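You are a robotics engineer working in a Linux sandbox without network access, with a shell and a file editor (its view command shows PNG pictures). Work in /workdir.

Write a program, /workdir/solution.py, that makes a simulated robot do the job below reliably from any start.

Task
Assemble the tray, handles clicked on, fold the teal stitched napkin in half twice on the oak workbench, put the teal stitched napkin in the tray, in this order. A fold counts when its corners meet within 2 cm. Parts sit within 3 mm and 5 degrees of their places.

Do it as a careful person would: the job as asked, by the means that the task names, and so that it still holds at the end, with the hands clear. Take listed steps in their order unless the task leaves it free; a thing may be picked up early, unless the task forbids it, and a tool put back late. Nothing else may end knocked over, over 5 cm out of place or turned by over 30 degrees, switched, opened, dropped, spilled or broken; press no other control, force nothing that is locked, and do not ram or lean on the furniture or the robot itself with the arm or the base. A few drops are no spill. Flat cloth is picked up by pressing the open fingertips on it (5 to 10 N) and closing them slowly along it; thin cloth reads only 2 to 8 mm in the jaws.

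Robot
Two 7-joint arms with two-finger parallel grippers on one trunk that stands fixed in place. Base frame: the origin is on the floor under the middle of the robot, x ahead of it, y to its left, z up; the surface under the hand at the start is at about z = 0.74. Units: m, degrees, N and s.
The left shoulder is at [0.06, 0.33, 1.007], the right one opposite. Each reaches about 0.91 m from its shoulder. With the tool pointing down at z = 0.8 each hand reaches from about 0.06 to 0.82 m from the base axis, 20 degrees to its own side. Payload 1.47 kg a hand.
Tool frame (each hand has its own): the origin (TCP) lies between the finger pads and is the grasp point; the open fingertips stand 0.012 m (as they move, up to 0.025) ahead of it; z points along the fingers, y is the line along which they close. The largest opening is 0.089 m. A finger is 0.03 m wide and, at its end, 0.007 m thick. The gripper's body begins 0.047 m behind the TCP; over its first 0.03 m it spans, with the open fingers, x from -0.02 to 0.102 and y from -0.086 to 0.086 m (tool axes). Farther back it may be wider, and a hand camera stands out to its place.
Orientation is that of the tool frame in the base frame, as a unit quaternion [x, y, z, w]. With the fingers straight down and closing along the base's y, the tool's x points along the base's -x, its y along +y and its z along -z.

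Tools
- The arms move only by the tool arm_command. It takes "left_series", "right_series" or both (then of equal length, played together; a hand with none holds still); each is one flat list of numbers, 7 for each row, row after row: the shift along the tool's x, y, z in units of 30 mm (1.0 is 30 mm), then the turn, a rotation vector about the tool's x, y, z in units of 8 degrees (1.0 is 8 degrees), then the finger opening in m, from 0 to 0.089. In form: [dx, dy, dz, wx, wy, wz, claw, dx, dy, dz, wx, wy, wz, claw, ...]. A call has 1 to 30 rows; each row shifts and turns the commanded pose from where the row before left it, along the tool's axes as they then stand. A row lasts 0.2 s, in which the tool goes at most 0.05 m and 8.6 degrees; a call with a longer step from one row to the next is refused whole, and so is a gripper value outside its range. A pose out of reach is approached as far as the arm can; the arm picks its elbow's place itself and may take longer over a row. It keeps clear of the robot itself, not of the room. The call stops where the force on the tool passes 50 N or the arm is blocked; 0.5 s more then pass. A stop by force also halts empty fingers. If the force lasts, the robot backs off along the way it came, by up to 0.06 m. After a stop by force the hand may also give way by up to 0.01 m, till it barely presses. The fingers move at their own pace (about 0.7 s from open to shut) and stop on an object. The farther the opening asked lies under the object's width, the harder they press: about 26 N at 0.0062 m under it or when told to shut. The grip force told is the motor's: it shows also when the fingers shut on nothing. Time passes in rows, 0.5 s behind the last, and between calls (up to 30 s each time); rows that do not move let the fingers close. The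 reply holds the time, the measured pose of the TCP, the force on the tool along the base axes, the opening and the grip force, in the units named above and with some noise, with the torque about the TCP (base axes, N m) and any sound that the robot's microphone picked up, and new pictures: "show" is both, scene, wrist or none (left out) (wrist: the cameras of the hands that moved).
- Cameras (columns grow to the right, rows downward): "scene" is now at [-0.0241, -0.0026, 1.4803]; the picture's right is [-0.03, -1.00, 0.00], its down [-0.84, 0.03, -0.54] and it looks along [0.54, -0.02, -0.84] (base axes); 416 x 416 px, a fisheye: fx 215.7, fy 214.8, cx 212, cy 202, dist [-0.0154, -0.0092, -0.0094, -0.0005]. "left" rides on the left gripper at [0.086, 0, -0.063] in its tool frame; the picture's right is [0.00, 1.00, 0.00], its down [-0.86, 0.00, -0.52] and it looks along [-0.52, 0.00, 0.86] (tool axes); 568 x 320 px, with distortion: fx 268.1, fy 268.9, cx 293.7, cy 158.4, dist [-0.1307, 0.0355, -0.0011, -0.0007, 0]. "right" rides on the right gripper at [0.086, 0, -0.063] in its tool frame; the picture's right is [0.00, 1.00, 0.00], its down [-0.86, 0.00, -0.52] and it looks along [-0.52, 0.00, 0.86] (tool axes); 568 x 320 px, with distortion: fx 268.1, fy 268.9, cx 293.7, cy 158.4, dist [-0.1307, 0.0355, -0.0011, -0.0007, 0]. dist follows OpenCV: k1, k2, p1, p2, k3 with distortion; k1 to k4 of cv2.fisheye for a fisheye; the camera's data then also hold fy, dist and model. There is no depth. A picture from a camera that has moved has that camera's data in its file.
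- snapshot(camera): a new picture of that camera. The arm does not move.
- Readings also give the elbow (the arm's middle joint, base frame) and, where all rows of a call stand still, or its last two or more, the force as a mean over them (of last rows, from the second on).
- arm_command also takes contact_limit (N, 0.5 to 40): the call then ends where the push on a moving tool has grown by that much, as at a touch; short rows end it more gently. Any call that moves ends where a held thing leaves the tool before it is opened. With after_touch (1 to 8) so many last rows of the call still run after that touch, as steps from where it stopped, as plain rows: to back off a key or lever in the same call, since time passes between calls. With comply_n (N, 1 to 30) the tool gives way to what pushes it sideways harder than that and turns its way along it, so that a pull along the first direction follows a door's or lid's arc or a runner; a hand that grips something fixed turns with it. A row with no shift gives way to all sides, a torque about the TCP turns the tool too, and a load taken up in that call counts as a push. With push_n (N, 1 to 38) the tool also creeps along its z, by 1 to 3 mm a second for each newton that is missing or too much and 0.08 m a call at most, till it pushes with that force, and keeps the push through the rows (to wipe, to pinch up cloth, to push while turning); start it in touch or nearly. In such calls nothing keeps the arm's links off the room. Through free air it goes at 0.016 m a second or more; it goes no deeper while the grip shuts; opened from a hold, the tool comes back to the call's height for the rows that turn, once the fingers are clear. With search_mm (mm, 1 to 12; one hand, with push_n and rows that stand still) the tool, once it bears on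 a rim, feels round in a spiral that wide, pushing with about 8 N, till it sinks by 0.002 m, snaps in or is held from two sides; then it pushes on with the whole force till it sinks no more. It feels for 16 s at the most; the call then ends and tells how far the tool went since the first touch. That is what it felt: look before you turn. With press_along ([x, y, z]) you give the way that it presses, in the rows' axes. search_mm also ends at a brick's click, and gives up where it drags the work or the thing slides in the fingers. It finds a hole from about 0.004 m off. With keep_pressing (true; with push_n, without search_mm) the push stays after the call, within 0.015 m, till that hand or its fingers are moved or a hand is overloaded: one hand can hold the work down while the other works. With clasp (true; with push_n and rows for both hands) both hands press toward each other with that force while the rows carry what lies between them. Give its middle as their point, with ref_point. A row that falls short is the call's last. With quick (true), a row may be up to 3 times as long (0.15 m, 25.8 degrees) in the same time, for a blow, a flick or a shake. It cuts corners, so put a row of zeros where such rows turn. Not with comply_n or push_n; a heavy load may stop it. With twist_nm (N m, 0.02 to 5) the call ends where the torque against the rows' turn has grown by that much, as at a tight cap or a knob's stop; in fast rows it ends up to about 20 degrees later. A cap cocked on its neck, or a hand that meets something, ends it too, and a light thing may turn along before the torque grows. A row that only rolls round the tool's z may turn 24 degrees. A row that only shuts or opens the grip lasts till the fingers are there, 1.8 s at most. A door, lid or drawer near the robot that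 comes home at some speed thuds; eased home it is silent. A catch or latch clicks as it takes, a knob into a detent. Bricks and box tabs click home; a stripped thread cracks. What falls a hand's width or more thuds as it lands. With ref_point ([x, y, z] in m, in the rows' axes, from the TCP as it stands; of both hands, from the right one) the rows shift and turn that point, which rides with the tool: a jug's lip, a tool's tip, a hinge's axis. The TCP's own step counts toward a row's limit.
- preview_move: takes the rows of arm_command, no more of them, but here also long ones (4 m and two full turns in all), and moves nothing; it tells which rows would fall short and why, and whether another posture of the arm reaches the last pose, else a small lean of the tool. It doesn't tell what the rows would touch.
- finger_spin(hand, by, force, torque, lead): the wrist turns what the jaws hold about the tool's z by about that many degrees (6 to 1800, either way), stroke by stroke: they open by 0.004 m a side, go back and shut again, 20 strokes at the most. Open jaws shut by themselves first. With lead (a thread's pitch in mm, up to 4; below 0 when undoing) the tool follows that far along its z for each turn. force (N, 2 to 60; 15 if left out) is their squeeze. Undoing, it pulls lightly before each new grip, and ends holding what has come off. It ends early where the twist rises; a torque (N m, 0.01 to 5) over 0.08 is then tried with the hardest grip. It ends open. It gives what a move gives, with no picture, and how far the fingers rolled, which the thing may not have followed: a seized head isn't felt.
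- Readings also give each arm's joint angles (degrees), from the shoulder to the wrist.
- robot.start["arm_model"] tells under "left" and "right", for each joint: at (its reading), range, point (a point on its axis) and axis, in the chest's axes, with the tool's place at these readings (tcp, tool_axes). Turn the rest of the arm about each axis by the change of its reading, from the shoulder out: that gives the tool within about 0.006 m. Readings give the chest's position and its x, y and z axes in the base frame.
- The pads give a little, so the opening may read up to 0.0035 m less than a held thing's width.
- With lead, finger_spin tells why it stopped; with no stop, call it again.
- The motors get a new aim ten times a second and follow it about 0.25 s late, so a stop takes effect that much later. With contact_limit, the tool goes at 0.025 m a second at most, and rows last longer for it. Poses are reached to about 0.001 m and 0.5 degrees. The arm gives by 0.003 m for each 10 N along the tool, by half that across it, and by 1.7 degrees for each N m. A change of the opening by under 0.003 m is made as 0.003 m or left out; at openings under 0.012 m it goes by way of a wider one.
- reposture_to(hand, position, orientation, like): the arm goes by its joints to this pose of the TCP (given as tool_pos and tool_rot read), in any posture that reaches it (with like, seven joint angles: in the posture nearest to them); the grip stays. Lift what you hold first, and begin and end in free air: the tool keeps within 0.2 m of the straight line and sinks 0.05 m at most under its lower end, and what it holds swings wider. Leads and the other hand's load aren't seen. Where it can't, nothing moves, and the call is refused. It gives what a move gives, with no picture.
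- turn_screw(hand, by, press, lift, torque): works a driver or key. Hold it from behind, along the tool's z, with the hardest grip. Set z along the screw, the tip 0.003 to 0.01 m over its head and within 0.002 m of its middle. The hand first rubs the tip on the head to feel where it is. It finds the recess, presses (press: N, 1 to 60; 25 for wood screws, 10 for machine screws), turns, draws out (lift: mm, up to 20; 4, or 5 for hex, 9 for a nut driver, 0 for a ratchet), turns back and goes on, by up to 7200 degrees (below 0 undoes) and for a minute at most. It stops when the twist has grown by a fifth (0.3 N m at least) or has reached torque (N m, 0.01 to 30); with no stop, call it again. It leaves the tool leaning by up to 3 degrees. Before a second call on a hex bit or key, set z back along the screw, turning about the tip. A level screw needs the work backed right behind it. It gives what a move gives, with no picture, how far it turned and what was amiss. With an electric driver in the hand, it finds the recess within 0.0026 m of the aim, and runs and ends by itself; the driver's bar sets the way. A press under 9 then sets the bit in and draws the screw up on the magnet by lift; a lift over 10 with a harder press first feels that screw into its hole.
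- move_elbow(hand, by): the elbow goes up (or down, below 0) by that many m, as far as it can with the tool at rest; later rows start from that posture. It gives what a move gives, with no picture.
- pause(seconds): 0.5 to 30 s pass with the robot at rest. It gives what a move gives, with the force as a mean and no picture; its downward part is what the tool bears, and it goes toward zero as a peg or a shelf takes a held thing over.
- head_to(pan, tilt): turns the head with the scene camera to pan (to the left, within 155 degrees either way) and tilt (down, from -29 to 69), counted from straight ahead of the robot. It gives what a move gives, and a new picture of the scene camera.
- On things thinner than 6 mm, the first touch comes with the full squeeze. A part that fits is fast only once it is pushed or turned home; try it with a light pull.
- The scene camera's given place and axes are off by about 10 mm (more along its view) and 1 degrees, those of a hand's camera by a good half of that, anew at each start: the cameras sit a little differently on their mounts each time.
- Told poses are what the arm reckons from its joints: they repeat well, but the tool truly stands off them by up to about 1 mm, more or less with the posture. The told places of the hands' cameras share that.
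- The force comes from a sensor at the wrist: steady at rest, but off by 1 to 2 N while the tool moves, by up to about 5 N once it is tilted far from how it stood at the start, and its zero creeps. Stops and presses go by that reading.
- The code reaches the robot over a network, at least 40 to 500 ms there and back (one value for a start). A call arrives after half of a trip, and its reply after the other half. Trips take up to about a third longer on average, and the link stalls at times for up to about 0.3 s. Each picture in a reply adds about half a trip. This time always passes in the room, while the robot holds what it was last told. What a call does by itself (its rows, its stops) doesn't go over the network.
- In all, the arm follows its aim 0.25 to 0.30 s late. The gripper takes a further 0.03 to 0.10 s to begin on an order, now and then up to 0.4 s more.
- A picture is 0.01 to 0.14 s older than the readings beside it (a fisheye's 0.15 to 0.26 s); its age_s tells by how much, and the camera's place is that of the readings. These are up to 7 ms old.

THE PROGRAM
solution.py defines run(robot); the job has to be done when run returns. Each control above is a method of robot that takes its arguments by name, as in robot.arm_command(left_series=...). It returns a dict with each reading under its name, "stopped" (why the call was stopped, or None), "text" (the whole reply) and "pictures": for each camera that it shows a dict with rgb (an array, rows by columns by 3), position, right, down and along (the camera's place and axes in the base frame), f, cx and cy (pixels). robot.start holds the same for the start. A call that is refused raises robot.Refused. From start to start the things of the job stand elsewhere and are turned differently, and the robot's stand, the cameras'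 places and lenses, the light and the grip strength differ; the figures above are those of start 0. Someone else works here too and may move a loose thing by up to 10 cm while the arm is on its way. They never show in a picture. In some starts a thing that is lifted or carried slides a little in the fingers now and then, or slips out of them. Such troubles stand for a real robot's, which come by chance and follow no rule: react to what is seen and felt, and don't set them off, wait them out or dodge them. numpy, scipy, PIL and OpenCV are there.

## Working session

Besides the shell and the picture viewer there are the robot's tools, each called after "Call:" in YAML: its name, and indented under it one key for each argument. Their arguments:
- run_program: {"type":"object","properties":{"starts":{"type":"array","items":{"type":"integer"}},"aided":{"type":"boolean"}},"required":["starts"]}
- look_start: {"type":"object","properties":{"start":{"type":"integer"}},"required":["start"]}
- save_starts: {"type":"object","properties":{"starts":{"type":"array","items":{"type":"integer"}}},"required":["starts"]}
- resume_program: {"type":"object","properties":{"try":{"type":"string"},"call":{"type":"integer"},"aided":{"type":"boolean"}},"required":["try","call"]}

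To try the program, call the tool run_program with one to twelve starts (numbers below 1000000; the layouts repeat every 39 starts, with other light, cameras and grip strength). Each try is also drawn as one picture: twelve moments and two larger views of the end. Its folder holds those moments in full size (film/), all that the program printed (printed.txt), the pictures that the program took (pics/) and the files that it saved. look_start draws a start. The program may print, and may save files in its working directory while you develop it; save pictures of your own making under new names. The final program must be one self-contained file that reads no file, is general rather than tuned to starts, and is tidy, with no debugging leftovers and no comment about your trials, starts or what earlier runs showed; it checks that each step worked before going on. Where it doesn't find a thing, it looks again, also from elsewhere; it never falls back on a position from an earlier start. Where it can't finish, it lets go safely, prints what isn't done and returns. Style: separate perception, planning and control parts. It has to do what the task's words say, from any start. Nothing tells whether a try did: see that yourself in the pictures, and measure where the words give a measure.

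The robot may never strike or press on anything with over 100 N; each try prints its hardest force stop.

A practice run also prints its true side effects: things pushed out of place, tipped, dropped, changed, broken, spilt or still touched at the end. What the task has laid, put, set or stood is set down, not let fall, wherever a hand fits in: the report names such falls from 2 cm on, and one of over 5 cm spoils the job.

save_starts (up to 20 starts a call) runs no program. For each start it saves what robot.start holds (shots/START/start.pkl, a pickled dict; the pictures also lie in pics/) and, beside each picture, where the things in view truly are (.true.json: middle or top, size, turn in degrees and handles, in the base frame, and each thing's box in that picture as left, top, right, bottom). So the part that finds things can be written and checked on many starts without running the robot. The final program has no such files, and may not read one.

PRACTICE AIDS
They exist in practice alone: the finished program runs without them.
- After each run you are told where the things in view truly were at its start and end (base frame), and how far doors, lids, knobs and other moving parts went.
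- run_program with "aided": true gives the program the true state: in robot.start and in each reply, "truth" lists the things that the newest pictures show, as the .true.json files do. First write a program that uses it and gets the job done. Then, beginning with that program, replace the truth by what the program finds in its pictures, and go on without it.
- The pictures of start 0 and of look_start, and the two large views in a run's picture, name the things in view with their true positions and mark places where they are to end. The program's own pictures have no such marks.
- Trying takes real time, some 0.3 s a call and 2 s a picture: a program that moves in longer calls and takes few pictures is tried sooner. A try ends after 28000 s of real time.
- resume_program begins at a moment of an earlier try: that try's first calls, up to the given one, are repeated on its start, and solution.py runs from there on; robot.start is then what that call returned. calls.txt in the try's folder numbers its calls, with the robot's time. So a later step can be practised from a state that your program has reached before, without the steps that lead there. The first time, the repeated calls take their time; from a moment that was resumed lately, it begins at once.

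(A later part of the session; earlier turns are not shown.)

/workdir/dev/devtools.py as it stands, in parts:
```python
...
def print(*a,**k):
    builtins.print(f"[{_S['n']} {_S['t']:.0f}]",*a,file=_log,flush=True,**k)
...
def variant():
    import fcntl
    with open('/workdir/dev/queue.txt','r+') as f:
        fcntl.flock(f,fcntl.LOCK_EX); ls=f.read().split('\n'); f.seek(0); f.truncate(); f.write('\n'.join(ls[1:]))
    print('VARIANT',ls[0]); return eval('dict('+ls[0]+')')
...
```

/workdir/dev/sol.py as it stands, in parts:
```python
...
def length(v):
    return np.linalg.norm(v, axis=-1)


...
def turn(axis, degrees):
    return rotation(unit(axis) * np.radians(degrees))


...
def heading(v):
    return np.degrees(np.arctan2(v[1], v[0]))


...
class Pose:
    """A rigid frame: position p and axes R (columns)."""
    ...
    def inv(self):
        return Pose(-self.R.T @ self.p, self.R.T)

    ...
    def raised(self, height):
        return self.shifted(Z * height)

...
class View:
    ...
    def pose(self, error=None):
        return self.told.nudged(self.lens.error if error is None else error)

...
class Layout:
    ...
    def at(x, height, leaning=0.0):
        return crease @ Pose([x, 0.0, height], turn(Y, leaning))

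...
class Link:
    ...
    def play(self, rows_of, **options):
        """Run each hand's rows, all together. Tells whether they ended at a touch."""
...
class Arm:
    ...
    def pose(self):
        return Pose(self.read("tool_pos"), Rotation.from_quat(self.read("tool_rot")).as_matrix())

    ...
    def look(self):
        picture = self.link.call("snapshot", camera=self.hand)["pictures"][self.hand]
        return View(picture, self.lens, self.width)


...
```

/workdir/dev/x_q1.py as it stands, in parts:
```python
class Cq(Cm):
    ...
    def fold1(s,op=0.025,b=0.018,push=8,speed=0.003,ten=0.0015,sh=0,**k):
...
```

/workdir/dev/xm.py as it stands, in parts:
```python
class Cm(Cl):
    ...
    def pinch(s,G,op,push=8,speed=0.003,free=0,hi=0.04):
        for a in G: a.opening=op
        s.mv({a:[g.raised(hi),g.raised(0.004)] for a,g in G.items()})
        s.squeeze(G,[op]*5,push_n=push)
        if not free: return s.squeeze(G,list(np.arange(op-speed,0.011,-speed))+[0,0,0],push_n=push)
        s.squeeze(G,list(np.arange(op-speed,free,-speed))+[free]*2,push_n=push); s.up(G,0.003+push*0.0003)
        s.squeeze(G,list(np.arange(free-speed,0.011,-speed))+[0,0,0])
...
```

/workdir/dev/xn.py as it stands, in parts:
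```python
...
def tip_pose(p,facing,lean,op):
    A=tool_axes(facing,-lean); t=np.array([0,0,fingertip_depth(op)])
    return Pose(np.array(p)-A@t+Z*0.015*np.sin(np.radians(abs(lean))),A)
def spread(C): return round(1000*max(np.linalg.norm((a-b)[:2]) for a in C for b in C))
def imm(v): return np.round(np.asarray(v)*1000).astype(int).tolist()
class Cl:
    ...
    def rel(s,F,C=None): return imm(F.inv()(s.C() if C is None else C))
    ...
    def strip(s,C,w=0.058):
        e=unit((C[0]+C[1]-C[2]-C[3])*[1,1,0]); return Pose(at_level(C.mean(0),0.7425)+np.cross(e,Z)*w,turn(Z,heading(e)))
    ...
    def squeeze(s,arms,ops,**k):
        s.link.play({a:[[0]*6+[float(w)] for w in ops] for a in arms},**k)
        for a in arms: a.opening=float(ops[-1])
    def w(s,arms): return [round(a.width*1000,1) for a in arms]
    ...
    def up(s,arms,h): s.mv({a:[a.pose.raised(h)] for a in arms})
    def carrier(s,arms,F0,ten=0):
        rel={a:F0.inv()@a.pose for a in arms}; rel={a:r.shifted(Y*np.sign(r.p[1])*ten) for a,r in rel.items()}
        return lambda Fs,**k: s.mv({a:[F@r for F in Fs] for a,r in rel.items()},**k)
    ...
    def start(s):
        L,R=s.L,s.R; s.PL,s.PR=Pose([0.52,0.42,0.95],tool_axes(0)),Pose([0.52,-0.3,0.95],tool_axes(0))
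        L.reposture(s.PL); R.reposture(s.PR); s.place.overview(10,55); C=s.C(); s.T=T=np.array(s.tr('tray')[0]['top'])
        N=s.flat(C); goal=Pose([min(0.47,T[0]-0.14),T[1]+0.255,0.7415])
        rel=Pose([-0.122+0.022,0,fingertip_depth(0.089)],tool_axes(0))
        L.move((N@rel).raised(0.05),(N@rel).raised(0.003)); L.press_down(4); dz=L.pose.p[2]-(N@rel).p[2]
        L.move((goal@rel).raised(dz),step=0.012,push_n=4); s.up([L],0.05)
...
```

```bash
cd /workdir && cat dev/xn.py dev/xm.py dev/x_n2.py dev/x_p4.py dev/x_q1.py
```

```text
import random
def tip_pose(p,facing,lean,op):
    A=tool_axes(facing,-lean); t=np.array([0,0,fingertip_depth(op)])
    return Pose(np.array(p)-A@t+Z*0.015*np.sin(np.radians(abs(lean))),A)
def spread(C): return round(1000*max(np.linalg.norm((a-b)[:2]) for a in C for b in C))
def imm(v): return np.round(np.asarray(v)*1000).astype(int).tolist()
class Cl:
    def __init__(s,robot):
        s.place=Workplace(robot); s.link=s.place.link; s.L,s.R=s.place.left,s.place.right; s.I=None; s.robot=robot
        s.seed=int(abs(robot.start['pictures']['scene']['position'][0])*1e7)%9973; s.rnd=random.Random(s.seed)
    def tr(s,name): return [t for t in s.link.readings['truth'] if t['name']==name]
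    def C(s):
        if not s.tr('teal stitched napkin'): s.link.call('snapshot',camera='scene')
        t=s.tr('teal stitched napkin')[0]; s.topz=round((t['top_z']-0.74)*1000); s.t=t; C=np.array(t['own_corners'])
        if s.I is None:
            o=np.argsort(-C[:,0]); fl,fr=sorted(o[:2],key=lambda i:-C[i,1]); nl,nr=sorted(o[2:],key=lambda i:-C[i,1]); s.I=[fl,nl,fr,nr]
        return C[s.I]
    def rel(s,F,C=None): return imm(F.inv()(s.C() if C is None else C))
    def flat(s,C): return Pose(at_level(C.mean(0),0.7415),turn(Z,heading(C[0]+C[2]-C[1]-C[3])))
    def strip(s,C,w=0.058):
        e=unit((C[0]+C[1]-C[2]-C[3])*[1,1,0]); return Pose(at_level(C.mean(0),0.7425)+np.cross(e,Z)*w,turn(Z,heading(e)))
    def mv(s,goals,**k):
        try: return s.link.move(goals,**k)
        except FellShort: print('S short')
    def squeeze(s,arms,ops,**k):
        s.link.play({a:[[0]*6+[float(w)] for w in ops] for a in arms},**k)
        for a in arms: a.opening=float(ops[-1])
    def w(s,arms): return [round(a.width*1000,1) for a in arms]
    def pinch(s,G,op,push=9,speed=0.004,hi=0.04):
        for a in G: a.opening=op
        s.mv({a:[g.raised(hi),g.raised(0.004)] for a,g in G.items()})
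        s.squeeze(G,[op]*5,push_n=push)
        s.squeeze(G,list(np.arange(op-speed,0.011,-speed))+[0,0,0],push_n=push)
    def unpinch(s,arms,op,push=6):
        s.squeeze(arms,np.arange(0.012,op+1e-4,0.005),push_n=push); s.up(arms,0.03)
    def up(s,arms,h): s.mv({a:[a.pose.raised(h)] for a in arms})
    def carrier(s,arms,F0,ten=0):
        rel={a:F0.inv()@a.pose for a in arms}; rel={a:r.shifted(Y*np.sign(r.p[1])*ten) for a,r in rel.items()}
        return lambda Fs,**k: s.mv({a:[F@r for F in Fs] for a,r in rel.items()},**k)
    def lay(s,arms,F0,F1,length,lean=25,ten=0,over=0.02,ze=0.009,rel=0.03,drag=0.04,tag=''):
        mv=s.carrier(arms,F0,ten); at=lambda x,h,l:F1@Pose([x,0,h],turn(Y,l))
        s0=-length-0.02-drag; st=at(s0,length+over,0); up=Z*(length+over)
        mv([F0.shifted(up)]+[Pose(F0.p+t*(st.p-F0.p)*[1,1,0]+up,turn(Z,t*wrap(st.yaw-F0.yaw))@F0.R) for t in(0.25,0.5,0.75)]+[st],step=0.02,rest=3); print('S hang'+tag,s.rel(st),s.w(arms))
        mv([at(s0+0.005,length+0.004,0),at(s0+0.035,length-0.012,0),at(s0+0.035+0.6*length,0.45*length,lean/2),at(-drag+0.01,0.025,lean),at(-0.008,0.016,lean),at(0,ze,lean)],step=0.015,rest=1)
        s.squeeze(arms,[rel]*3); mv([at(0.02,0.05,lean),at(0.02,0.08,0)],step=0.02)
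    def start(s):
        L,R=s.L,s.R; s.PL,s.PR=Pose([0.52,0.42,0.95],tool_axes(0)),Pose([0.52,-0.3,0.95],tool_axes(0))
        L.reposture(s.PL); R.reposture(s.PR); s.place.overview(10,55); C=s.C(); s.T=T=np.array(s.tr('tray')[0]['top'])
        N=s.flat(C); goal=Pose([min(0.47,T[0]-0.14),T[1]+0.255,0.7415])
        rel=Pose([-0.122+0.022,0,fingertip_depth(0.089)],tool_axes(0))
        L.move((N@rel).raised(0.05),(N@rel).raised(0.003)); L.press_down(4); dz=L.pose.p[2]-(N@rel).p[2]
        L.move((goal@rel).raised(dz),step=0.012,push_n=4); s.up([L],0.05)
    def fold1(s,op=0.04,b=0.018,x=0.46,**k):
        L,R=s.L,s.R
        for t in range(4):
            C=s.C(); N=s.flat(C); e=N.R[:,1]
            s.pinch({A:tip_pose(at_level((C[i]+C[j])/2-q*e*b,0.7415),heading(q*e),0,op) for A,i,j,q in((L,0,1,1),(R,2,3,-1))},op,9,0.002)
            d=N.inv()(s.C())-N.inv()(C); print('S pinch1',s.w([L,R]),imm(d[:,0]))
            if max(L.width,R.width)<0.005 and max(abs(d[0,0]+d[1,0]),abs(d[2,0]+d[3,0]))<0.009 or t==3: break
            s.unpinch([L,R],op+0.01)
        F1=Pose([x,s.T[1]+0.245,0.7415]); s.lay([L,R],N,F1,0.114,ten=0.0015,**k)
        C=s.C(); print('RESULT1',[imm(C[i]-C[j])[:2] for i,j in((0,1),(2,3))],s.topz); return F1
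    def pic(s,A,name): cv2.imwrite(name+'.png',A.look().data['rgb'][:,:,::-1])
    def stretch(s,F,push=5,pull=0.02,at=0.095):
        L,R=s.L,s.R; L.opening=R.opening=0.075
        G={A:tip_pose(F([q*at,0,0]),heading(q*F.R[:,0]),0,0.075) for A,q in((L,1),(R,-1))}
        s.mv({a:[g.raised(0.05),g.raised(0.005)] for a,g in G.items()}); s.squeeze(G,[0.075]*4,push_n=push)
        s.mv({A:[A.pose.shifted(q*F.R[:,0]*pull)] for A,q in((L,1),(R,-1))},step=0.004,push_n=push); s.up(G,0.05)
class Cm(Cl):
    def shot(s,A,t):
        im=A.look().data['rgb'][110:300,190:400,::-1].copy(); im=(255*(im/255)**0.7).astype(np.uint8); cv2.putText(im,f'{t} {A.width*1000:.1f}',(2,12),0,0.45,(0,0,255),1); s.ims.append(im)
    def top(s,A,t,c,h=0.2):
        A.opening=0.089; A.move(A.pose.raised(0.04)); im=s.place.look_at(A,at_level(c,0.74),h,facing=0).data['rgb'][:,100:470,::-1]; im=cv2.resize(im,(220,190),interpolation=cv2.INTER_AREA); cv2.putText(im,t,(2,12),0,0.45,(0,0,255),1); s.ims.append(im)
    def pinch(s,G,op,push=8,speed=0.003,free=0,hi=0.04):
        for a in G: a.opening=op
        s.mv({a:[g.raised(hi),g.raised(0.004)] for a,g in G.items()})
        s.squeeze(G,[op]*5,push_n=push)
        if not free: return s.squeeze(G,list(np.arange(op-speed,0.011,-speed))+[0,0,0],push_n=push)
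        s.squeeze(G,list(np.arange(op-speed,free,-speed))+[free]*2,push_n=push); s.up(G,0.003+push*0.0003)
        s.squeeze(G,list(np.arange(free-speed,0.011,-speed))+[0,0,0])
    def lay2(s,arms,F0,F1,L,lean=10,ze=0.008,rel=0.025,exit=0,drag=0.04,ten=0,watch=None,over=0.02):
        mv=s.carrier(arms,F0,ten); at=lambda x,h,l:F1@Pose([x,0,h],turn(Y,l)); watch=watch or (lambda t:None)
        s0=-L-0.02-drag; st=at(s0,L+over,0); up=Z*(L+over)
        mv([F0.shifted(up)]+[Pose(F0.p+t*(st.p-F0.p)*[1,1,0]+up,turn(Z,t*wrap(st.yaw-F0.yaw))@F0.R) for t in(0.25,0.5,0.75)]+[st],step=0.02,rest=3); s.hang=s.rel(st); watch('hang')
        mv([at(s0+0.005,L+0.004,0),at(s0+0.035,L-0.012,0),at(s0+0.035+0.6*L,0.45*L,lean/2),at(-drag+0.01,0.025,lean),at(-0.008,0.016,lean),at(0,ze,lean)],step=0.015,rest=1); watch('laid')
        for a in arms: a.opening=rel
        e=np.radians(exit); s.squeeze(arms,[rel]*3); mv([at(0.05*np.cos(e),ze+0.05*np.sin(e),lean),at(0.055,0.06,0)],step=0.01)
    def fold1(s,op=0.06,b=0.018,push=8,speed=0.003,free=0,ten=0.0015,**k):
        L,R=s.L,s.R; s.ims=[]
        C=s.C(); N=s.flat(C); e=N.R[:,1]
        s.pinch({A:tip_pose(at_level((C[i]+C[j])/2-q*e*b,0.7415),heading(e),0,op) for A,i,j,q in((L,0,1,1),(R,2,3,-1))},op,push,speed,free)
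        d=N.inv()(s.C())-N.inv()(C); w=s.w([L,R]); s.shot(L,'pinch')
        F1=Pose([s.T[0]-0.17,s.T[1]+0.255,0.7415])
        s.lay2([L,R],N,F1,0.128-op*0.4,ten=ten,watch=lambda t:t=='laid' and s.shot(L,t),**k)
        C=s.C(); print('RESULT1',[imm(C[i]-C[j])[:2] for i,j in((0,1),(2,3))],s.topz,'w',w,'in',imm(d[:,0]),'hang',[h[2] for h in s.hang])
    def fold2(s,op=0.06,off=0.02,push=8,speed=0.003,free=0,skew=0,shift=0,**k):
        L,R=s.L,s.R
        C=s.C(); F=s.strip(C); R.move(R.pose.raised(0.03),Pose([0.45,s.T[1]-0.15,0.95],tool_axes(0)))
        if F.R[1,0]<0: F=F.reversed()
        if s.t['centre'][0]<C[:,0].mean() or F.p[0]<C[:,0].mean(): F=Pose(2*at_level(C.mean(0),F.p[2])-F.p,F.R)
        s.top(L,'one',F.p); F=F@Pose([shift,off,0],turn(Z,skew))
        s.pinch({L:tip_pose(F.p,heading(-F.R[:,1]),0,op)},op,push,speed,free); w=s.w([L]); s.shot(L,'pinch2'); s.F2=F1=F@Pose([0.06,0,0],turn(Z,-skew))
        s.lay2([L],F,F1,0.124-op*0.4,**k); C=s.C(); l=F1.inv()(C); s.top(L,'two',s.t['centre'])
        print('RESULT2',spread(C),imm(l.mean(0)[:2]),imm((l-l.mean(0))[:,:2]),s.topz,'w',w,'hang',[h[2] for h in s.hang])
    def shift(s,op=0.075,ang=0,off=(0.05,-0.04),push=6,speed=0.004,free=0):
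        L=s.L; C=s.C(); F=Pose(at_level(C.mean(0),0.744),s.F2.R); l0=F.inv()(C); g=tip_pose(F([*off,0]),heading(-F.R[:,1])+ang,0,op)
        s.pinch({L:g},op,push,speed,free); p=L.pose; w=s.w([L]); L.move(p.raised(0.09),step=0.02,rest=3); h=[q[2] for q in s.rel(Pose(L.pose(Z*0.0245)))]; s.shot(L,'up')
        L.move(p.raised(0.02),p.raised(0.005),step=0.012); s.squeeze([L],[0]*4,push_n=push); s.squeeze([L],np.arange(0.012,op+0.004,speed),push_n=push); s.up([L],0.03)
        C=s.C(); l=F.inv()(C); print('RESULT3',op,ang,off,'->',spread(C),imm(l.mean(0)[:2]),imm((l-l.mean(0))[:,:2]),s.topz,'w',w,'hang',h); s.top(L,'moved',s.t['centre'])
def experiment(robot):
    K=Cm(robot); v=variant(); K.start(); K.fold1(**v['a']); K.fold2(**v['b']); K.shift(**v['c']); cv2.imwrite('seq1.png',np.hstack(K.ims)); K.shift(**v['c'])
def run(robot):
    rd,L,R=setup(robot); v=dict(op=0.02,a=0.008,b=0.014,h=0.095,z=0.004,l0=0,l1=45,end=0.005,stroke=0,push=6,sz=0); v.update(variant())
    L.reposture(Pose([0.45,0.30,0.95],tool_axes(0)))
    R.reposture(Pose([0.45,-0.2,0.95],tool_axes(0)))
    L.call('head_to',pan=10,tilt=50); C=nap(rd)
    def sc(n): save(n,L.call('snapshot',camera='scene')['pictures']['scene']); return nap(rd)
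    o=np.argsort(-C[:,0]); fl,fr=sorted(o[:2],key=lambda i:-C[i,1]); nl,nr=sorted(o[2:],key=lambda i:-C[i,1])
    d=unit((C[nl]+C[nr]-C[fl]-C[fr])*[1,1,0]); e=np.cross(d,Z); e*=np.sign(e[1]); op=v['op']; ax=np.cross(Z,d)
    span=np.linalg.norm((C[nl]+C[nr]-C[fl]-C[fr])/2)
    tip=np.array([-0.015 if v['l0']==0 else 0.015,0,0.0245])     # the finger's corner that holds the cloth
    def hand(p,lean):
        A=turn(ax,lean)@tool_axes(heading(-d)); return Pose(p-A@tip,A)
    P=[(C[c]+d*v['a']-s*e*v['b'])*[1,1,0]+Z*0.7415 for c,s in((fl,1),(fr,-1))]
    G=[hand(p,v['l0']) for p in P]
    L.opening=R.opening=op
    go2(L,R,[G[0].shifted(Z*0.05),G[0].shifted(Z*0.003)],[G[1].shifted(Z*0.05),G[1].shifted(Z*0.003)])
    pa={'press_along':list(G[0].R.T@-Z)} if v['l0'] else {}
    play2(L,R,L.still(5),R.still(5),push_n=v['push'],**pa)
    ws=list(np.arange(op-0.004,0.011,-0.004))+[0,0,0]; sh=np.zeros(len(ws)); sh[:-2]=(op/2-0.001)/(len(ws)-2)/0.03
    sy=np.sign(G[0].R[:,1]@e)
    L.opening=R.opening=0; play2(L,R,[[0,-sy*s,0,0,0,0,w] for s,w in zip(sh,ws)],[[0,sy*s,0,0,0,0,w] for s,w in zip(sh,ws)],push_n=v['push'],**pa)
    print('  pinched',mm(L.pose.p-G[0].p),mm(R.pose.p-G[1].p),L.read('force'),R.read('force'),L.width,R.width,extra(L))
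    save('wl0',L.look()); nap(rd)
    P=[L.pose(tip),R.pose(tip)]; run_=span-v['a']-v['end']
    zend=v['z']+(0.03*np.sin(np.radians(v['l1'])) if v['l0'] else 0)
    A=[[hand(p+d*run_/2*(1-np.cos(a))+Z*(v['h']*np.sin(a)+zend*a/np.pi),v['l0']+(v['l1']-v['l0'])*a/np.pi) for a in np.linspace(0,np.pi,13)[1:]] for p in P]
    go2(L,R,A[0][:6],A[1][:6],step=0.02,rest=2); sc('s1')
    go2(L,R,A[0][6:],A[1][6:],step=0.02,rest=2); sc('s2'); save('wl1',L.look())
    L.opening=R.opening=v.get('rel',0.02); play2(L,R,L.still(4),R.still(4)); save('wl2',L.look()); nap(rd)
    if v['stroke']: go2(L,R,[L.pose.shifted(Z*v['sz']),L.pose.shifted(d*v['stroke']+Z*v['sz'])],[R.pose.shifted(Z*v['sz']),R.pose.shifted(d*v['stroke']+Z*v['sz'])],step=0.006)
    go2(L,R,[L.pose.shifted(Z*0.06+d*0.04)],[R.pose.shifted(Z*0.06+d*0.04)])
    R.move(Pose([0.45,-0.2,0.95],tool_axes(0)))
    L.opening=0.089; L.move(cam_pose(C.mean(0)+d*0.05,0.22,0,25),rest=2); save('w4',L.look()); C=nap(rd)
    print('RESULT',[mm([(C[a]-C[b])@d,(C[a]-C[b])@e]).tolist() for a,b in((fl,nl),(fr,nr))])
class Cn(Cm):
    def pinch(s,G,op,push=8,speed=0.003,first=0,hi=0.04):
        for a in G: a.opening=first or op
        s.mv({a:[g.raised(hi),g.raised(0.004)] for a,g in G.items()})
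        if first:
            s.squeeze(G,[first]*5,push_n=push); s.squeeze(G,list(np.arange(first-speed,0.0125,-speed))+[0.013]*2,push_n=push); s.up(G,0.012)
            op-=first-0.013; s.squeeze(G,[op]*2); s.up(G,-0.008)
        s.squeeze(G,[op]*5,push_n=push)
        s.squeeze(G,list(np.arange(op-speed,0.011,-speed))+[0,0,0],push_n=push)
    def fold1(s,op=0.06,b=0.018,push=8,speed=0.003,first=0,ten=0.0015,**k):
        L,R=s.L,s.R; s.ims=[]
        C=s.C(); N=s.flat(C); e=N.R[:,1]
        s.pinch({A:tip_pose(at_level((C[i]+C[j])/2-q*e*b,0.7415),heading(q*e),0,op) for A,i,j,q in((L,0,1,1),(R,2,3,-1))},op,push,speed,first)
        d=N.inv()(s.C())-N.inv()(C); w=s.w([L,R]); s.shot(L,'pinch')
        F1=Pose([s.T[0]-0.17,0.09,0.7415])
        s.lay2([L,R],N,F1,0.128-op*0.4,ten=ten,**k)
        C=s.C(); print('RESULT1',[imm(C[i]-C[j])[:2] for i,j in((0,1),(2,3))],s.topz,'w',w,'in',imm(d[:,0]),'hang',[h[2] for h in s.hang])
    def fold2(s,op=0.05,push=8,speed=0.003,first=0,a=0.012,c=0.1,tilt=6,ten=0.001,**k):
        L,R=s.L,s.R
        C=s.C(); F=s.strip(C,0); R.move(R.pose.raised(0.03),Pose([0.4,-0.25,0.95],tool_axes(0)))
        s.top(L,'one',F([0,-0.06,0]))
        G={L:tip_pose(F([0,-c,0]),heading(-F.R[:,1]),tilt,op),R:tip_pose(F([0,-a,0]),heading(F.R[:,1]),tilt,op)}
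        L.reposture(G[L].raised(0.1).shifted(Y*0.06+X*0.04)); R.reposture(G[R].raised(0.1).shifted(-Y*0.1)); F=F@Pose([0,-(a+c)/2,0])
        s.pinch(G,op,push,speed,first); w=s.w([L,R]); s.shot(L,'pinch2'); s.shot(R,''); s.F2=F1=F@Pose([0.06,0,0])
        s.lay2([L,R],F,F1,0.124-op*0.4,ten=ten,**k); C=s.C(); l=F1.inv()(C)
        R.move(R.pose.shifted(-Y*0.15+Z*0.03)); R.reposture(Pose([0.4,-0.25,0.95],tool_axes(0))); s.top(L,'two',s.t['centre'])
        print('RESULT2',spread(C),imm(l.mean(0)[:2]),imm((l-l.mean(0))[:,:2]),s.topz,'w',w,'hang',[h[2] for h in s.hang])
def experiment(robot):
    K=Cn(robot); v=variant(); K.start(); K.fold1(**v['a']); K.fold2(**v['b']); cv2.imwrite('seq1.png',np.hstack(K.ims))
class Cq(Cm):
    def top(s,A,t,c,h=0.2):
        A.opening=0.089; A.move(A.pose.raised(0.04)); im=s.place.look_at(A,at_level(c,0.74),h,facing=0).data['rgb'][:,100:470,::-1]; im=cv2.resize(im,(220,190),interpolation=cv2.INTER_AREA); cv2.putText(im,t,(2,12),0,0.45,(0,0,255),1); s.ims.append(im)
    def away(s):
        R=s.R; R.move(R.pose.raised(0.05),Pose([0.45,s.T[1]-0.15,0.95],tool_axes(0)))
    def fold1(s,op=0.025,b=0.018,push=8,speed=0.003,ten=0.0015,sh=0,**k):
        L,R=s.L,s.R
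        for t in range(3):
            C=s.C(); N=s.flat(C); e=N.R[:,1]
            s.pinch({A:tip_pose(at_level((C[i]+C[j])/2-q*e*b+N.R[:,0]*sh,0.7415),heading(e),0,op+0.002*t) for A,i,j,q in((L,0,1,1),(R,2,3,-1))},op+0.002*t,push,speed)
            d=N.inv()(s.C())-N.inv()(C); w=s.w([L,R])
            if min(w)>0.8: break
            s.unpinch([L,R],op+0.004)
        F1=Pose([s.T[0]-0.14,s.T[1]+0.255,0.7415])
        s.lay2([L,R],N,F1,0.128-op*0.4,ten=ten,**k)
        C=s.C(); print('RESULT1',[imm(C[i]-C[j])[:2] for i,j in((0,1),(2,3))],s.topz,'w',w,'in',imm(d[:,0]),'hang',[h[2] for h in s.hang]); s.away()
    def fold2(s,op=0.054,off=0.025,push=8,speed=0.003,skew=0,lim=0.005,**k):
        L=s.L
        for t in range(3):
            C=s.C(); F=s.strip(C)@Pose([0,off,0],turn(Z,skew))
            s.pinch({L:tip_pose(F.p,heading(-F.R[:,1]),0,op)},op,push,speed); ws=s.w([L])
            for _ in range(2):
                if L.width>=lim: s.squeeze([L],(0.014,0.014,0.014,0,0,0,0),push_n=3); ws+=s.w([L])
            d=F.inv()(s.C())-F.inv()(C); print('S pinch2',ws,imm(d[:,:2]))
            if L.width<lim or t==2: break
            s.unpinch([L],op+0.006)
        s.F2=F1=Pose([s.T[0]-0.16,s.T[1]+0.33,0.7425],turn(Z,90))
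        s.lay2([L],F,F1,0.124-op*0.4,**k); C=s.C(); l=F1.inv()(C); s.top(L,'two',s.t['centre'])
        print('RESULT2',spread(C),imm(l.mean(0)[:2]),imm((l-l.mean(0))[:,:2]),s.topz,'hang',[h[2] for h in s.hang])
    def reset(s,mode,op=0.025):
        L=s.L; C=s.C(); c=C[3]; u=np.array([0,1,0.]); v=np.array([1.,0,0])
        p,f,ln={'across':(c+(u+v)*0.022,-45,0.315),'along':(c+(u+v)*0.022,45,0.315),'edge':(c+u*0.095+v*0.025,90,0.22),'side':(c+u*0.022+v*0.022,0,0.315)}[mode]
        s.pinch({L:tip_pose(at_level(p,0.745),f,0,op)},op,6,0.003); w=s.w([L]); y=s.T[1]+0.32
        at=lambda x,h:Pose([x,y,0.74+h+0.0245],tool_axes(90 if mode!='along' else 0)); x0=0.68; x1=x0-ln-0.06
        L.move(L.pose.raised(ln+0.02),at(x0,ln+0.02),step=0.02,rest=3); s.shot(L,'hang'); print('S hang',w,s.w([L]),s.rel(Pose(L.pose(Z*0.0245))))
        L.move(at(x0-0.005,ln),at(x0-0.04,ln-0.02),at(x1+0.03,0.03),at(x1,0.01),step=0.015)
        s.squeeze([L],[0]*4,push_n=4); s.unpinch([L],op+0.004); s.C(); s.top(L,mode,s.t['centre'],0.4); s.C(); print('RESULT3',mode,s.t['lies_open'],s.topz)
def experiment(robot):
    K=Cq(robot); K.ims=[]; v=variant(); K.start(); K.fold1(**v['a']); K.fold2(**v['b']); K.reset(v['c']); cv2.imwrite('seq1.png',np.hstack(K.ims))
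```

```bash
cd /workdir && cat dev/x_r.py dev/devtools.py dev/sq.sh dev/build.sh; ls runs | tail -20; cat runs/046_start0/printed.txt | head -40
```

```text
def imm(v): return np.round(np.asarray(v)*1000).astype(int).tolist()
def spread(C): return round(1000*max(np.linalg.norm(a-b) for a in C for b in C))
_N={'I':None,'ims':[]}
def corners(link):
    if not truth('teal'): link.call('snapshot',camera='scene')
    ts=[t for t in link.readings.get('truth',[]) if 'teal' in t['name']]
    if not ts: link.call('snapshot',camera='scene'); ts=truth('teal')
    if not ts: return np.zeros((4,3))
    t=_N['t']=ts[0]; C=np.array(t['own_corners']); _N['top']=round((t['top_z']-0.74)*1000)
    if _N['I'] is None:
        o=np.argsort(-C[:,0]); fl,fr=sorted(o[:2],key=lambda i:-C[i,1]); nl,nr=sorted(o[2:],key=lambda i:-C[i,1]); _N['I']=[fl,nl,fr,nr]
    return C[_N['I']]
def _watch():
    F=NapkinFolder; pinch,drape,unp,carry,mv=F.pinch,F.drape,F.unpinch,F.carry,Link.move
    def pinch2(s,tools,*a,**k):
        C=_N['C']=corners(s.link); pinch(s,tools,*a,**k); D=corners(s.link)-C; A=next(iter(tools)); R=tools[A].R
        if len(tools)==2: print('S pinch1 w',[mm(a.width) for a in tools],'aim',[mm((tools[a].p-(C[i]+C[i+1])/2)[0]) for a,i in zip(tools,(0,2))],'in',imm(D[:,0]))
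        else: print('S pinch w',mm(A.width),'aim',mm(R.T@(tools[A].p-C.mean(0)))[:2],'in',imm(D@R[:,1]),'lat',imm(D@R[:,0]))
    def drape2(s,arms,line,crease,op):
        A=next(iter(arms))
        if len(arms)==1:
            D=corners(s.link)-_N['C']; print('S held w',mm(A.width),'in',imm(D@A.pose.R[:,1]),'lat',imm(D@A.pose.R[:,0])); _N['ims'].append(cv2.resize(A.look().data['rgb'][40:,30:540,::-1],(346,190),interpolation=cv2.INTER_AREA))
        def mv2(l,g,**k):
            r=mv(l,g,**k)
            if k.get('rest')==3: _N['hang']=imm(corners(l)[:,2]-A.pose.p[2]+0.0245)
            return r
        Link.move=mv2
        try: drape(s,arms,line,crease,op)
        finally: Link.move=mv
        C=corners(s.link); l=crease.inv()(C)
        if len(arms)==2: print('RESULT1',[imm(C[i]-C[j])[:2] for i,j in((0,1),(2,3))],_N['top'],'hang',_N['hang'])
        else: print('RESULT2',spread(C),imm((l-l.mean(0))[:,:2]),_N['top'],'hang',_N['hang'])
    def carry2(s,a):
        r=carry(s,a); C=corners(s.link); print('RESULT3',spread(C),_N['top'],'at',imm(s.kit.pose.inv()(_N['t']['centre'])[:2])); return r
    F.pinch,F.drape,F.carry=pinch2,drape2,carry2
    fo=find_outline
    def fo2(view,kit,*a):
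        o=fo(view,kit,*a)
        if o and o.is_whole:
            print('O',imm(o.frame.p[:2]),round(o.frame.yaw,1),imm(o.size),round(o.area/o.size.prod(),2))
            if o.size.min()<0.2:
                im=cv2.resize(view.from_above(view.rgb[...,1],o.frame.p,0.135 if o.size.max()>0.2 else 0.095,MM)[0][::-1,::-1],(190,190),interpolation=cv2.INTER_AREA); _N['ims'].append(cv2.cvtColor(np.clip(im*230/np.percentile(im,95),0,255).astype(np.uint8),cv2.COLOR_GRAY2BGR))
        return o
    globals()['find_outline']=fo2
def experiment(robot):
    _watch(); v=variant()
    for k,x in v.items(): setattr(NapkinFolder,k,x)
    place=Workplace(robot); sc=Scout(place); tb=TrayBuilder(place,sc); sc.find_handles=lambda:None; tb.survey(); keep_state(place,'survey'); place.overview(10,55)
    nf=NapkinFolder(place,sc)
    try:
        nf.fold(); nf.put_in_tray(); find_outline(place.look_at(place.right,place.kit.pose(Z*0.016),0.25),place.kit,0.756)
    finally:
        if _N['ims']: cv2.imwrite('seq1.png',np.hstack(_N['ims'][:1]+_N['ims'][1:][-5:]))
        place.link.call('head_to',pan=150,tilt=-20)

# ---- development only ----
import sys, builtins, pickle, time, os, json, traceback, functools
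_log=open('log.txt','w'); _S={'n':0,'t':0.0,'truth':[],'meta':{}}
def print(*a,**k):
    builtins.print(f"[{_S['n']} {_S['t']:.0f}]",*a,file=_log,flush=True,**k)
def truth(name): return [t for t in _S['truth'] if name in t['name']]
def mm(v): return np.round(np.asarray(v)*1000,1).tolist()
def fp(p): return None if p is None else f"{mm(p.p)} yaw {p.yaw:.1f} tilt {p.tilt:.1f}"
def mm6(p): return f"{mm(p.p)} {np.degrees(rotation_vector(p.R)).round(2).tolist()}"
def variant():
    import fcntl
    with open('/workdir/dev/queue.txt','r+') as f:
        fcntl.flock(f,fcntl.LOCK_EX); ls=f.read().split('\n'); f.seek(0); f.truncate(); f.write('\n'.join(ls[1:]))
    print('VARIANT',ls[0]); return eval('dict('+ls[0]+')')
_known=('stopped','text','clock','pictures','truth','chest position','chest axes','head pan, tilt','arm_model')
class Recorder:
    def __init__(s,robot):
        s.r=robot; s.Refused=robot.Refused; s.start=dict(robot.start)
        if 'arm_model' not in s.start: s.start['arm_model']=pickle.load(open('/workdir/shots/0/start.pkl','rb'))['arm_model']
        _S['truth']=s.start.get('truth',[]); s.meta=open('meta.jsonl','w')
    def __getattr__(s,name):
        def f(**k):
            _S['n']+=1
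            try: r=getattr(s.r,name)(**k)
            except s.Refused as e: print('REFUSED',name,e); raise
            _S['t']=r.get('clock',_S['t'])
            if r.get('pictures'): _S['truth']=r.get('truth',[])
            odd={q:v for q,v in r.items() if q not in _known and not q.startswith(('left_','right_')) and 'joints allow' not in q and q!='taken' and not q.startswith('stopped in')}
            opts={q:v for q,v in k.items() if not q.endswith('series') and q not in('press_along','like','orientation')}
            hands=[h for h in('left','right') if h+'_series' in k or k.get('hand')==h]
            if name!='snapshot': print('  .',name[:5],opts or '',*[f"{h[0]}{mm(r[h+'_tool_pos'])} F{r[h+'_force']} w{r[h+'_grip_width']*1000:.1f} J{np.round(r[h+'_joint angles']).astype(int).tolist()}".replace(', ',',') for h in hands],(r['stopped'] or '')[:90])
            if odd: print('ODD',odd,opts)
            s.meta.write(json.dumps(dict(n=_S['n'],name=name,t=_S['t'],w={h:r.get(h+'_grip_width') for h in('left','right')},truth=r.get('truth') if r.get('pictures') else None))+'\n'); s.meta.flush()
            return r
        return f
def trace(owner,name,after=None,before=None):
    g=globals(); fn=g[name] if owner is None else getattr(owner,name)
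    @functools.wraps(fn)
    def w(*a,**k):
        b=before and before(*a,**k)
        if b: print('>',name,b)
        t=time.process_time(); r=fn(*a,**k)
        if after:
            try: print('<',name,after(r,*a,**k),f'({time.process_time()-t:.1f}s)')
            except Exception: print('trace error',traceback.format_exc()[-300:])
        return r
    if owner is None: g[name]=w
    else: setattr(owner,name,w)
def near_truth(name,p):
    ts=truth(name)
    if not ts: return 'no truth'
    t=min(ts,key=lambda t:length(np.array(t['centre'])-p)); return f"err {mm(p-np.array(t['centre']))} true yaw {t['yaw']} tilt {t['tilt']}"
def keep_state(place,tag):
    pickle.dump(dict(kit=place.kit and (place.kit.pose.p,place.kit.pose.R,[(q.kind,q.pose.p,q.pose.R,q.fitted) for q in place.kit.parts]),lens={a:(l.error,l.bench_colour) for a,l in(('left',place.left.lens),('right',place.right.lens),('scene',place.head_lens))}),open(f'state_{tag}.pkl','wb'))
trace(None,'calibrate',lambda r,v,kit,d:f"{mm(v[0].lens.error[:3])} {np.degrees(v[0].lens.error[3:]).round(2)} share {r[1]:.2f} {near_truth('napkin tray',r[0](Z*0.010))} yaw {r[0].yaw:.2f}")
trace(None,'fit_tray',lambda r,v,kit,*a,**k:f"share {r[1]:.2f} d {mm(r[0].p-kit.pose.p)} {r[0].yaw:.2f} {near_truth('napkin tray',r[0](Z*0.010))}")
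trace(None,'fit_standing_side',lambda r,v,side,*a,**k:f"share {r[1]:.2f} {fp(r[0])} {near_truth(side.kind.split()[0],r[0](Z*(0.017 if 'plain' in side.kind else 0.021)))}")
trace(None,'find_side',lambda r,v,side,*a,**k:f"score {r[1]:.2f} {fp(r[0])} {near_truth(side.kind.split()[0],r[0](Z*(0.017 if 'plain' in side.kind else 0.021)))}")
trace(None,'find_handle',lambda r,*a,**k:r and f"{fp(r)} {near_truth('handle',r(Z*0.018))}")
_fh=fit_handle
def fit_handle(patches,guess,*doubt):
    r=_fh(patches,guess,*doubt)
    if sys._getframe(1).f_code.co_name!='<genexpr>': print('< fit_handle',f"cost {r[2]:.0f} share {r[1]:.2f} d {mm6(guess.inv()@r[0])} {near_truth('handle',r[0](Z*0.018))}")
    return r
trace(None,'plan_fitting',lambda r,reach,part,*a:r and f"{part.kind} tip {mm(r[0].tool(Z*0.0245))} lean {angle_between(r[0].tool.R[:,2],-Z):.0f} tilt {r[1].tilt:.0f} spare {reach.spare(r[1]@r[0].tool)*1000:.0f} roll {reach.roll(part.pose@r[0].tool):.0f} {reach.roll(r[1]@r[0].tool):.0f} goal {mm((r[1]@r[0].tool).p)}")
trace(None,'plan_loose_grasp',lambda r,reach,part,*a:r and f"{r[1]} w {mm(r[0].width)} op {mm(r[0].opening)} tip {mm(r[0].tool(Z*fingertip_depth(r[0].width)))} z {r[0].tool.R[:,2].round(2)} roll {reach.roll(part.pose@r[0].tool):.0f}")
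trace(None,'plan_drag',lambda r,*a:f"{mm(r[0].p)} {r[0].R[:,2].round(2)} {mm(r[1])}")
trace(None,'plan_spot',lambda r,*a:mm(r))
trace(TrayBuilder,'is_home',lambda r,s,p:f"{r} {p.kind} {fp((s.kit.pose@p.place).inv()@p.pose)}")
trace(TrayBuilder,'sound',lambda r,s,p:f"{mm(s.arm.pose.p[2]-_S['z0']-0.007)}",lambda s,p:_S.update(z0=(p@s.arm.grasp.tool).p[2]))
trace(TrayBuilder,'lower',lambda r,s,p,h:f"off {mm(s.arm.pose.p-h.p)}",lambda s,p,h:f"{mm(s.arm.pose.p-h.p)} rot {np.degrees(rotation_vector(s.arm.pose.R@h.R.T)).round(2)}")
trace(TrayBuilder,'slide_in',lambda r,s,w,k:f"{r} {w.round(1)}")
TrayBuilder.ATTEMPTS=4
trace(TrayBuilder,'survey',lambda r,s:keep_state(s.place,'survey'))
trace(TrayBuilder,'fit_sides',lambda r,s:keep_state(s.place,'sides'))
trace(TrayBuilder,'fit_handles',lambda r,s:keep_state(s.place,'handles'))
_run=run
def run(robot):
    try: (globals().get('experiment') or _run)(Recorder(robot))
    except Exception: print('CRASH',traceback.format_exc())
    print('END')
#!/bin/bash
# sq.sh run name : print results and stack the sequence pictures
for d in runs/$1_start*; do echo "== ${d##*_} $(grep -h VARIANT $d/log.txt | sed 's/.*VARIANT//')"; grep -hE "\] (S |R |RESULT|CRASH|Mishap|Stopped${3})|^[A-Za-z.]*(Error|Failed|Mishap)" $d/log.txt | sed 's/^\[[0-9 ]*\] //; s/, /,/g; s/^S *//; s/dict//g; s/RESULT/R/' | cut -c1-200; done
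python3 - <<P
import cv2,glob,numpy as np
ims=[]
for f in sorted(glob.glob('runs/$1_start*/${2:-seq1}.png')):
    im=cv2.imread(f); cv2.putText(im,f.split('start')[1].split('/')[0],(2,im.shape[0]-5),0,0.6,(0,255,255),2); ims.append(im)
if ims:
    W=max(i.shape[1] for i in ims); cv2.imwrite('v.png',np.vstack([np.pad(i,((0,0),(0,W-i.shape[1]),(0,0))) for i in ims]))
P
#!/bin/bash
# usage: build.sh            final build
#        build.sh dev [x.py] build with logging (and an experiment)
cd /workdir
if [ -z "$1" ]; then cat src/*.py > solution.py; else shift; cat src/*.py dev/devtools.py "$@" > solution.py; fi
cat src/*.py > dev/sol.py
python3 -m py_compile solution.py
045_start13
045_start2
045_start22
045_start27
045_start33
045_start4
045_start5
045_start7
046_start0
046_start1
046_start11
046_start12
046_start2
046_start21
046_start22
046_start24
046_start3
046_start33
046_start4
046_start7
```

```bash
cd /workdir && cat > dev/x_s1.py <<'E'
class Cs(Cq):
    def wide(s,A,t):
        im=cv2.resize(A.look().data['rgb'][:,:,::-1],(337,190),interpolation=cv2.INTER_AREA); im=(255*(im/255)**0.8).astype(np.uint8); cv2.putText(im,f'{t} {A.width*1000:.1f}',(2,12),0,0.45,(0,0,255),1); s.ims.append(im)
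    def fold2(s,op=0.04,a=0.01,off=0.0,push=8,speed=0.003,lim=0.005,asym=1,up=5,lean=0,extra=0.004):
        L=s.L; C=s.C(); F=s.strip(C); half=length(C[0]+C[1]-C[2]-C[3])/4
        E=F@Pose([half-a-op/2,off,0])
        s.pinch({L:tip_pose(E.p,heading(-F.R[:,1]),0,op)},op,push,speed); ws=s.w([L])
        if L.width>=lim: s.squeeze([L],(0.014,0.014,0.014,0,0,0,0),push_n=3); ws+=s.w([L])
        d=F.inv()(s.C())-F.inv()(C); print('S pinch2',ws,imm(d[:,:2])); own=E.inv()(C[:2].mean(0))
        mv=s.carrier([L],E); D=2*half-a-op+0.002
        G=Pose([s.T[0]-0.26,0.1,0.7425],turn(Z,90)); at=lambda x,h,l=0:G@Pose([x,off,h],turn(Y,l))
        top=E@Pose([-0.1,0,D+0.025])
        mv([E@Pose([-0.004,0,0.04]),E@Pose([-0.04,0,0.13]),top,at(0.02,D+0.025)],step=0.02,rest=3); print('S hang',s.rel(at(0.02,D+0.025)),s.w([L]))
        h=D-half+0.008
        mv([at(0.015,D+0.004),at(-0.015,D-0.012),at(-0.06,D-0.05),at(-0.15,h)],step=0.015,rest=2); B=s.C(); s.wide(L,'mid'); b=G.inv()(B[2:].mean(0)); print('S mid',s.rel(G,B))
        def goal(B):
            b=G.inv()(B[2:].mean(0)); return G@Pose([b[0]-own[0]-asym*op/2,b[1]-own[1],0])
        g=goal(B); r=half-a-op
        mv([g@Pose([-r,0,h-0.005]),g@Pose([-r*0.5,0,r*0.72]),g@Pose([-0.008,0,0.025])],step=0.012,rest=2); B=s.C(); print('S late',s.rel(G,B)); g=goal(B)
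        mv([g.raised(0.012),g.raised(0.007)],step=0.008); s.squeeze([L],[0]*4,push_n=up); s.wide(L,'down')
        ops=np.arange(0.012,op+extra+1e-4,0.004); sh=np.diff(np.r_[0.004,ops])/2*asym*np.sign(L.pose.R[:,1]@G.R[:,0])/0.03
        s.link.play({L:[[0,float(q),0,0,0,0,float(w)] for q,w in zip(sh,ops)]},push_n=up); L.opening=float(ops[-1]); s.up([L],0.03)
        C=s.C(); l=G.inv()(C); s.top(L,'two',s.t['centre']); C=s.C(); l=G.inv()(C)
        print('RESULT2',spread(C),imm(l-l.mean(0)),s.topz)
def experiment(robot):
    K=Cs(robot); K.ims=[]; v=variant(); K.start(); K.fold1(); K.fold2(**v); cv2.imwrite('seq1.png',np.hstack(K.ims))
E
sed -n '1,/^def experiment/p' dev/x_q1.py | sed '$d' > dev/xq.py
dev/build.sh dev dev/xn.py dev/xm.py dev/xq.py dev/x_s1.py
cat > dev/queue.txt <<'E'
op=0.04
op=0.04
op=0.04,asym=0
op=0.04,asym=0
op=0.04,off=0.015
op=0.04,a=0.018
op=0.032
op=0.055
E
python3 -c "import mujoco" 2>&1 | tail -1
```

```text
(no output)
```

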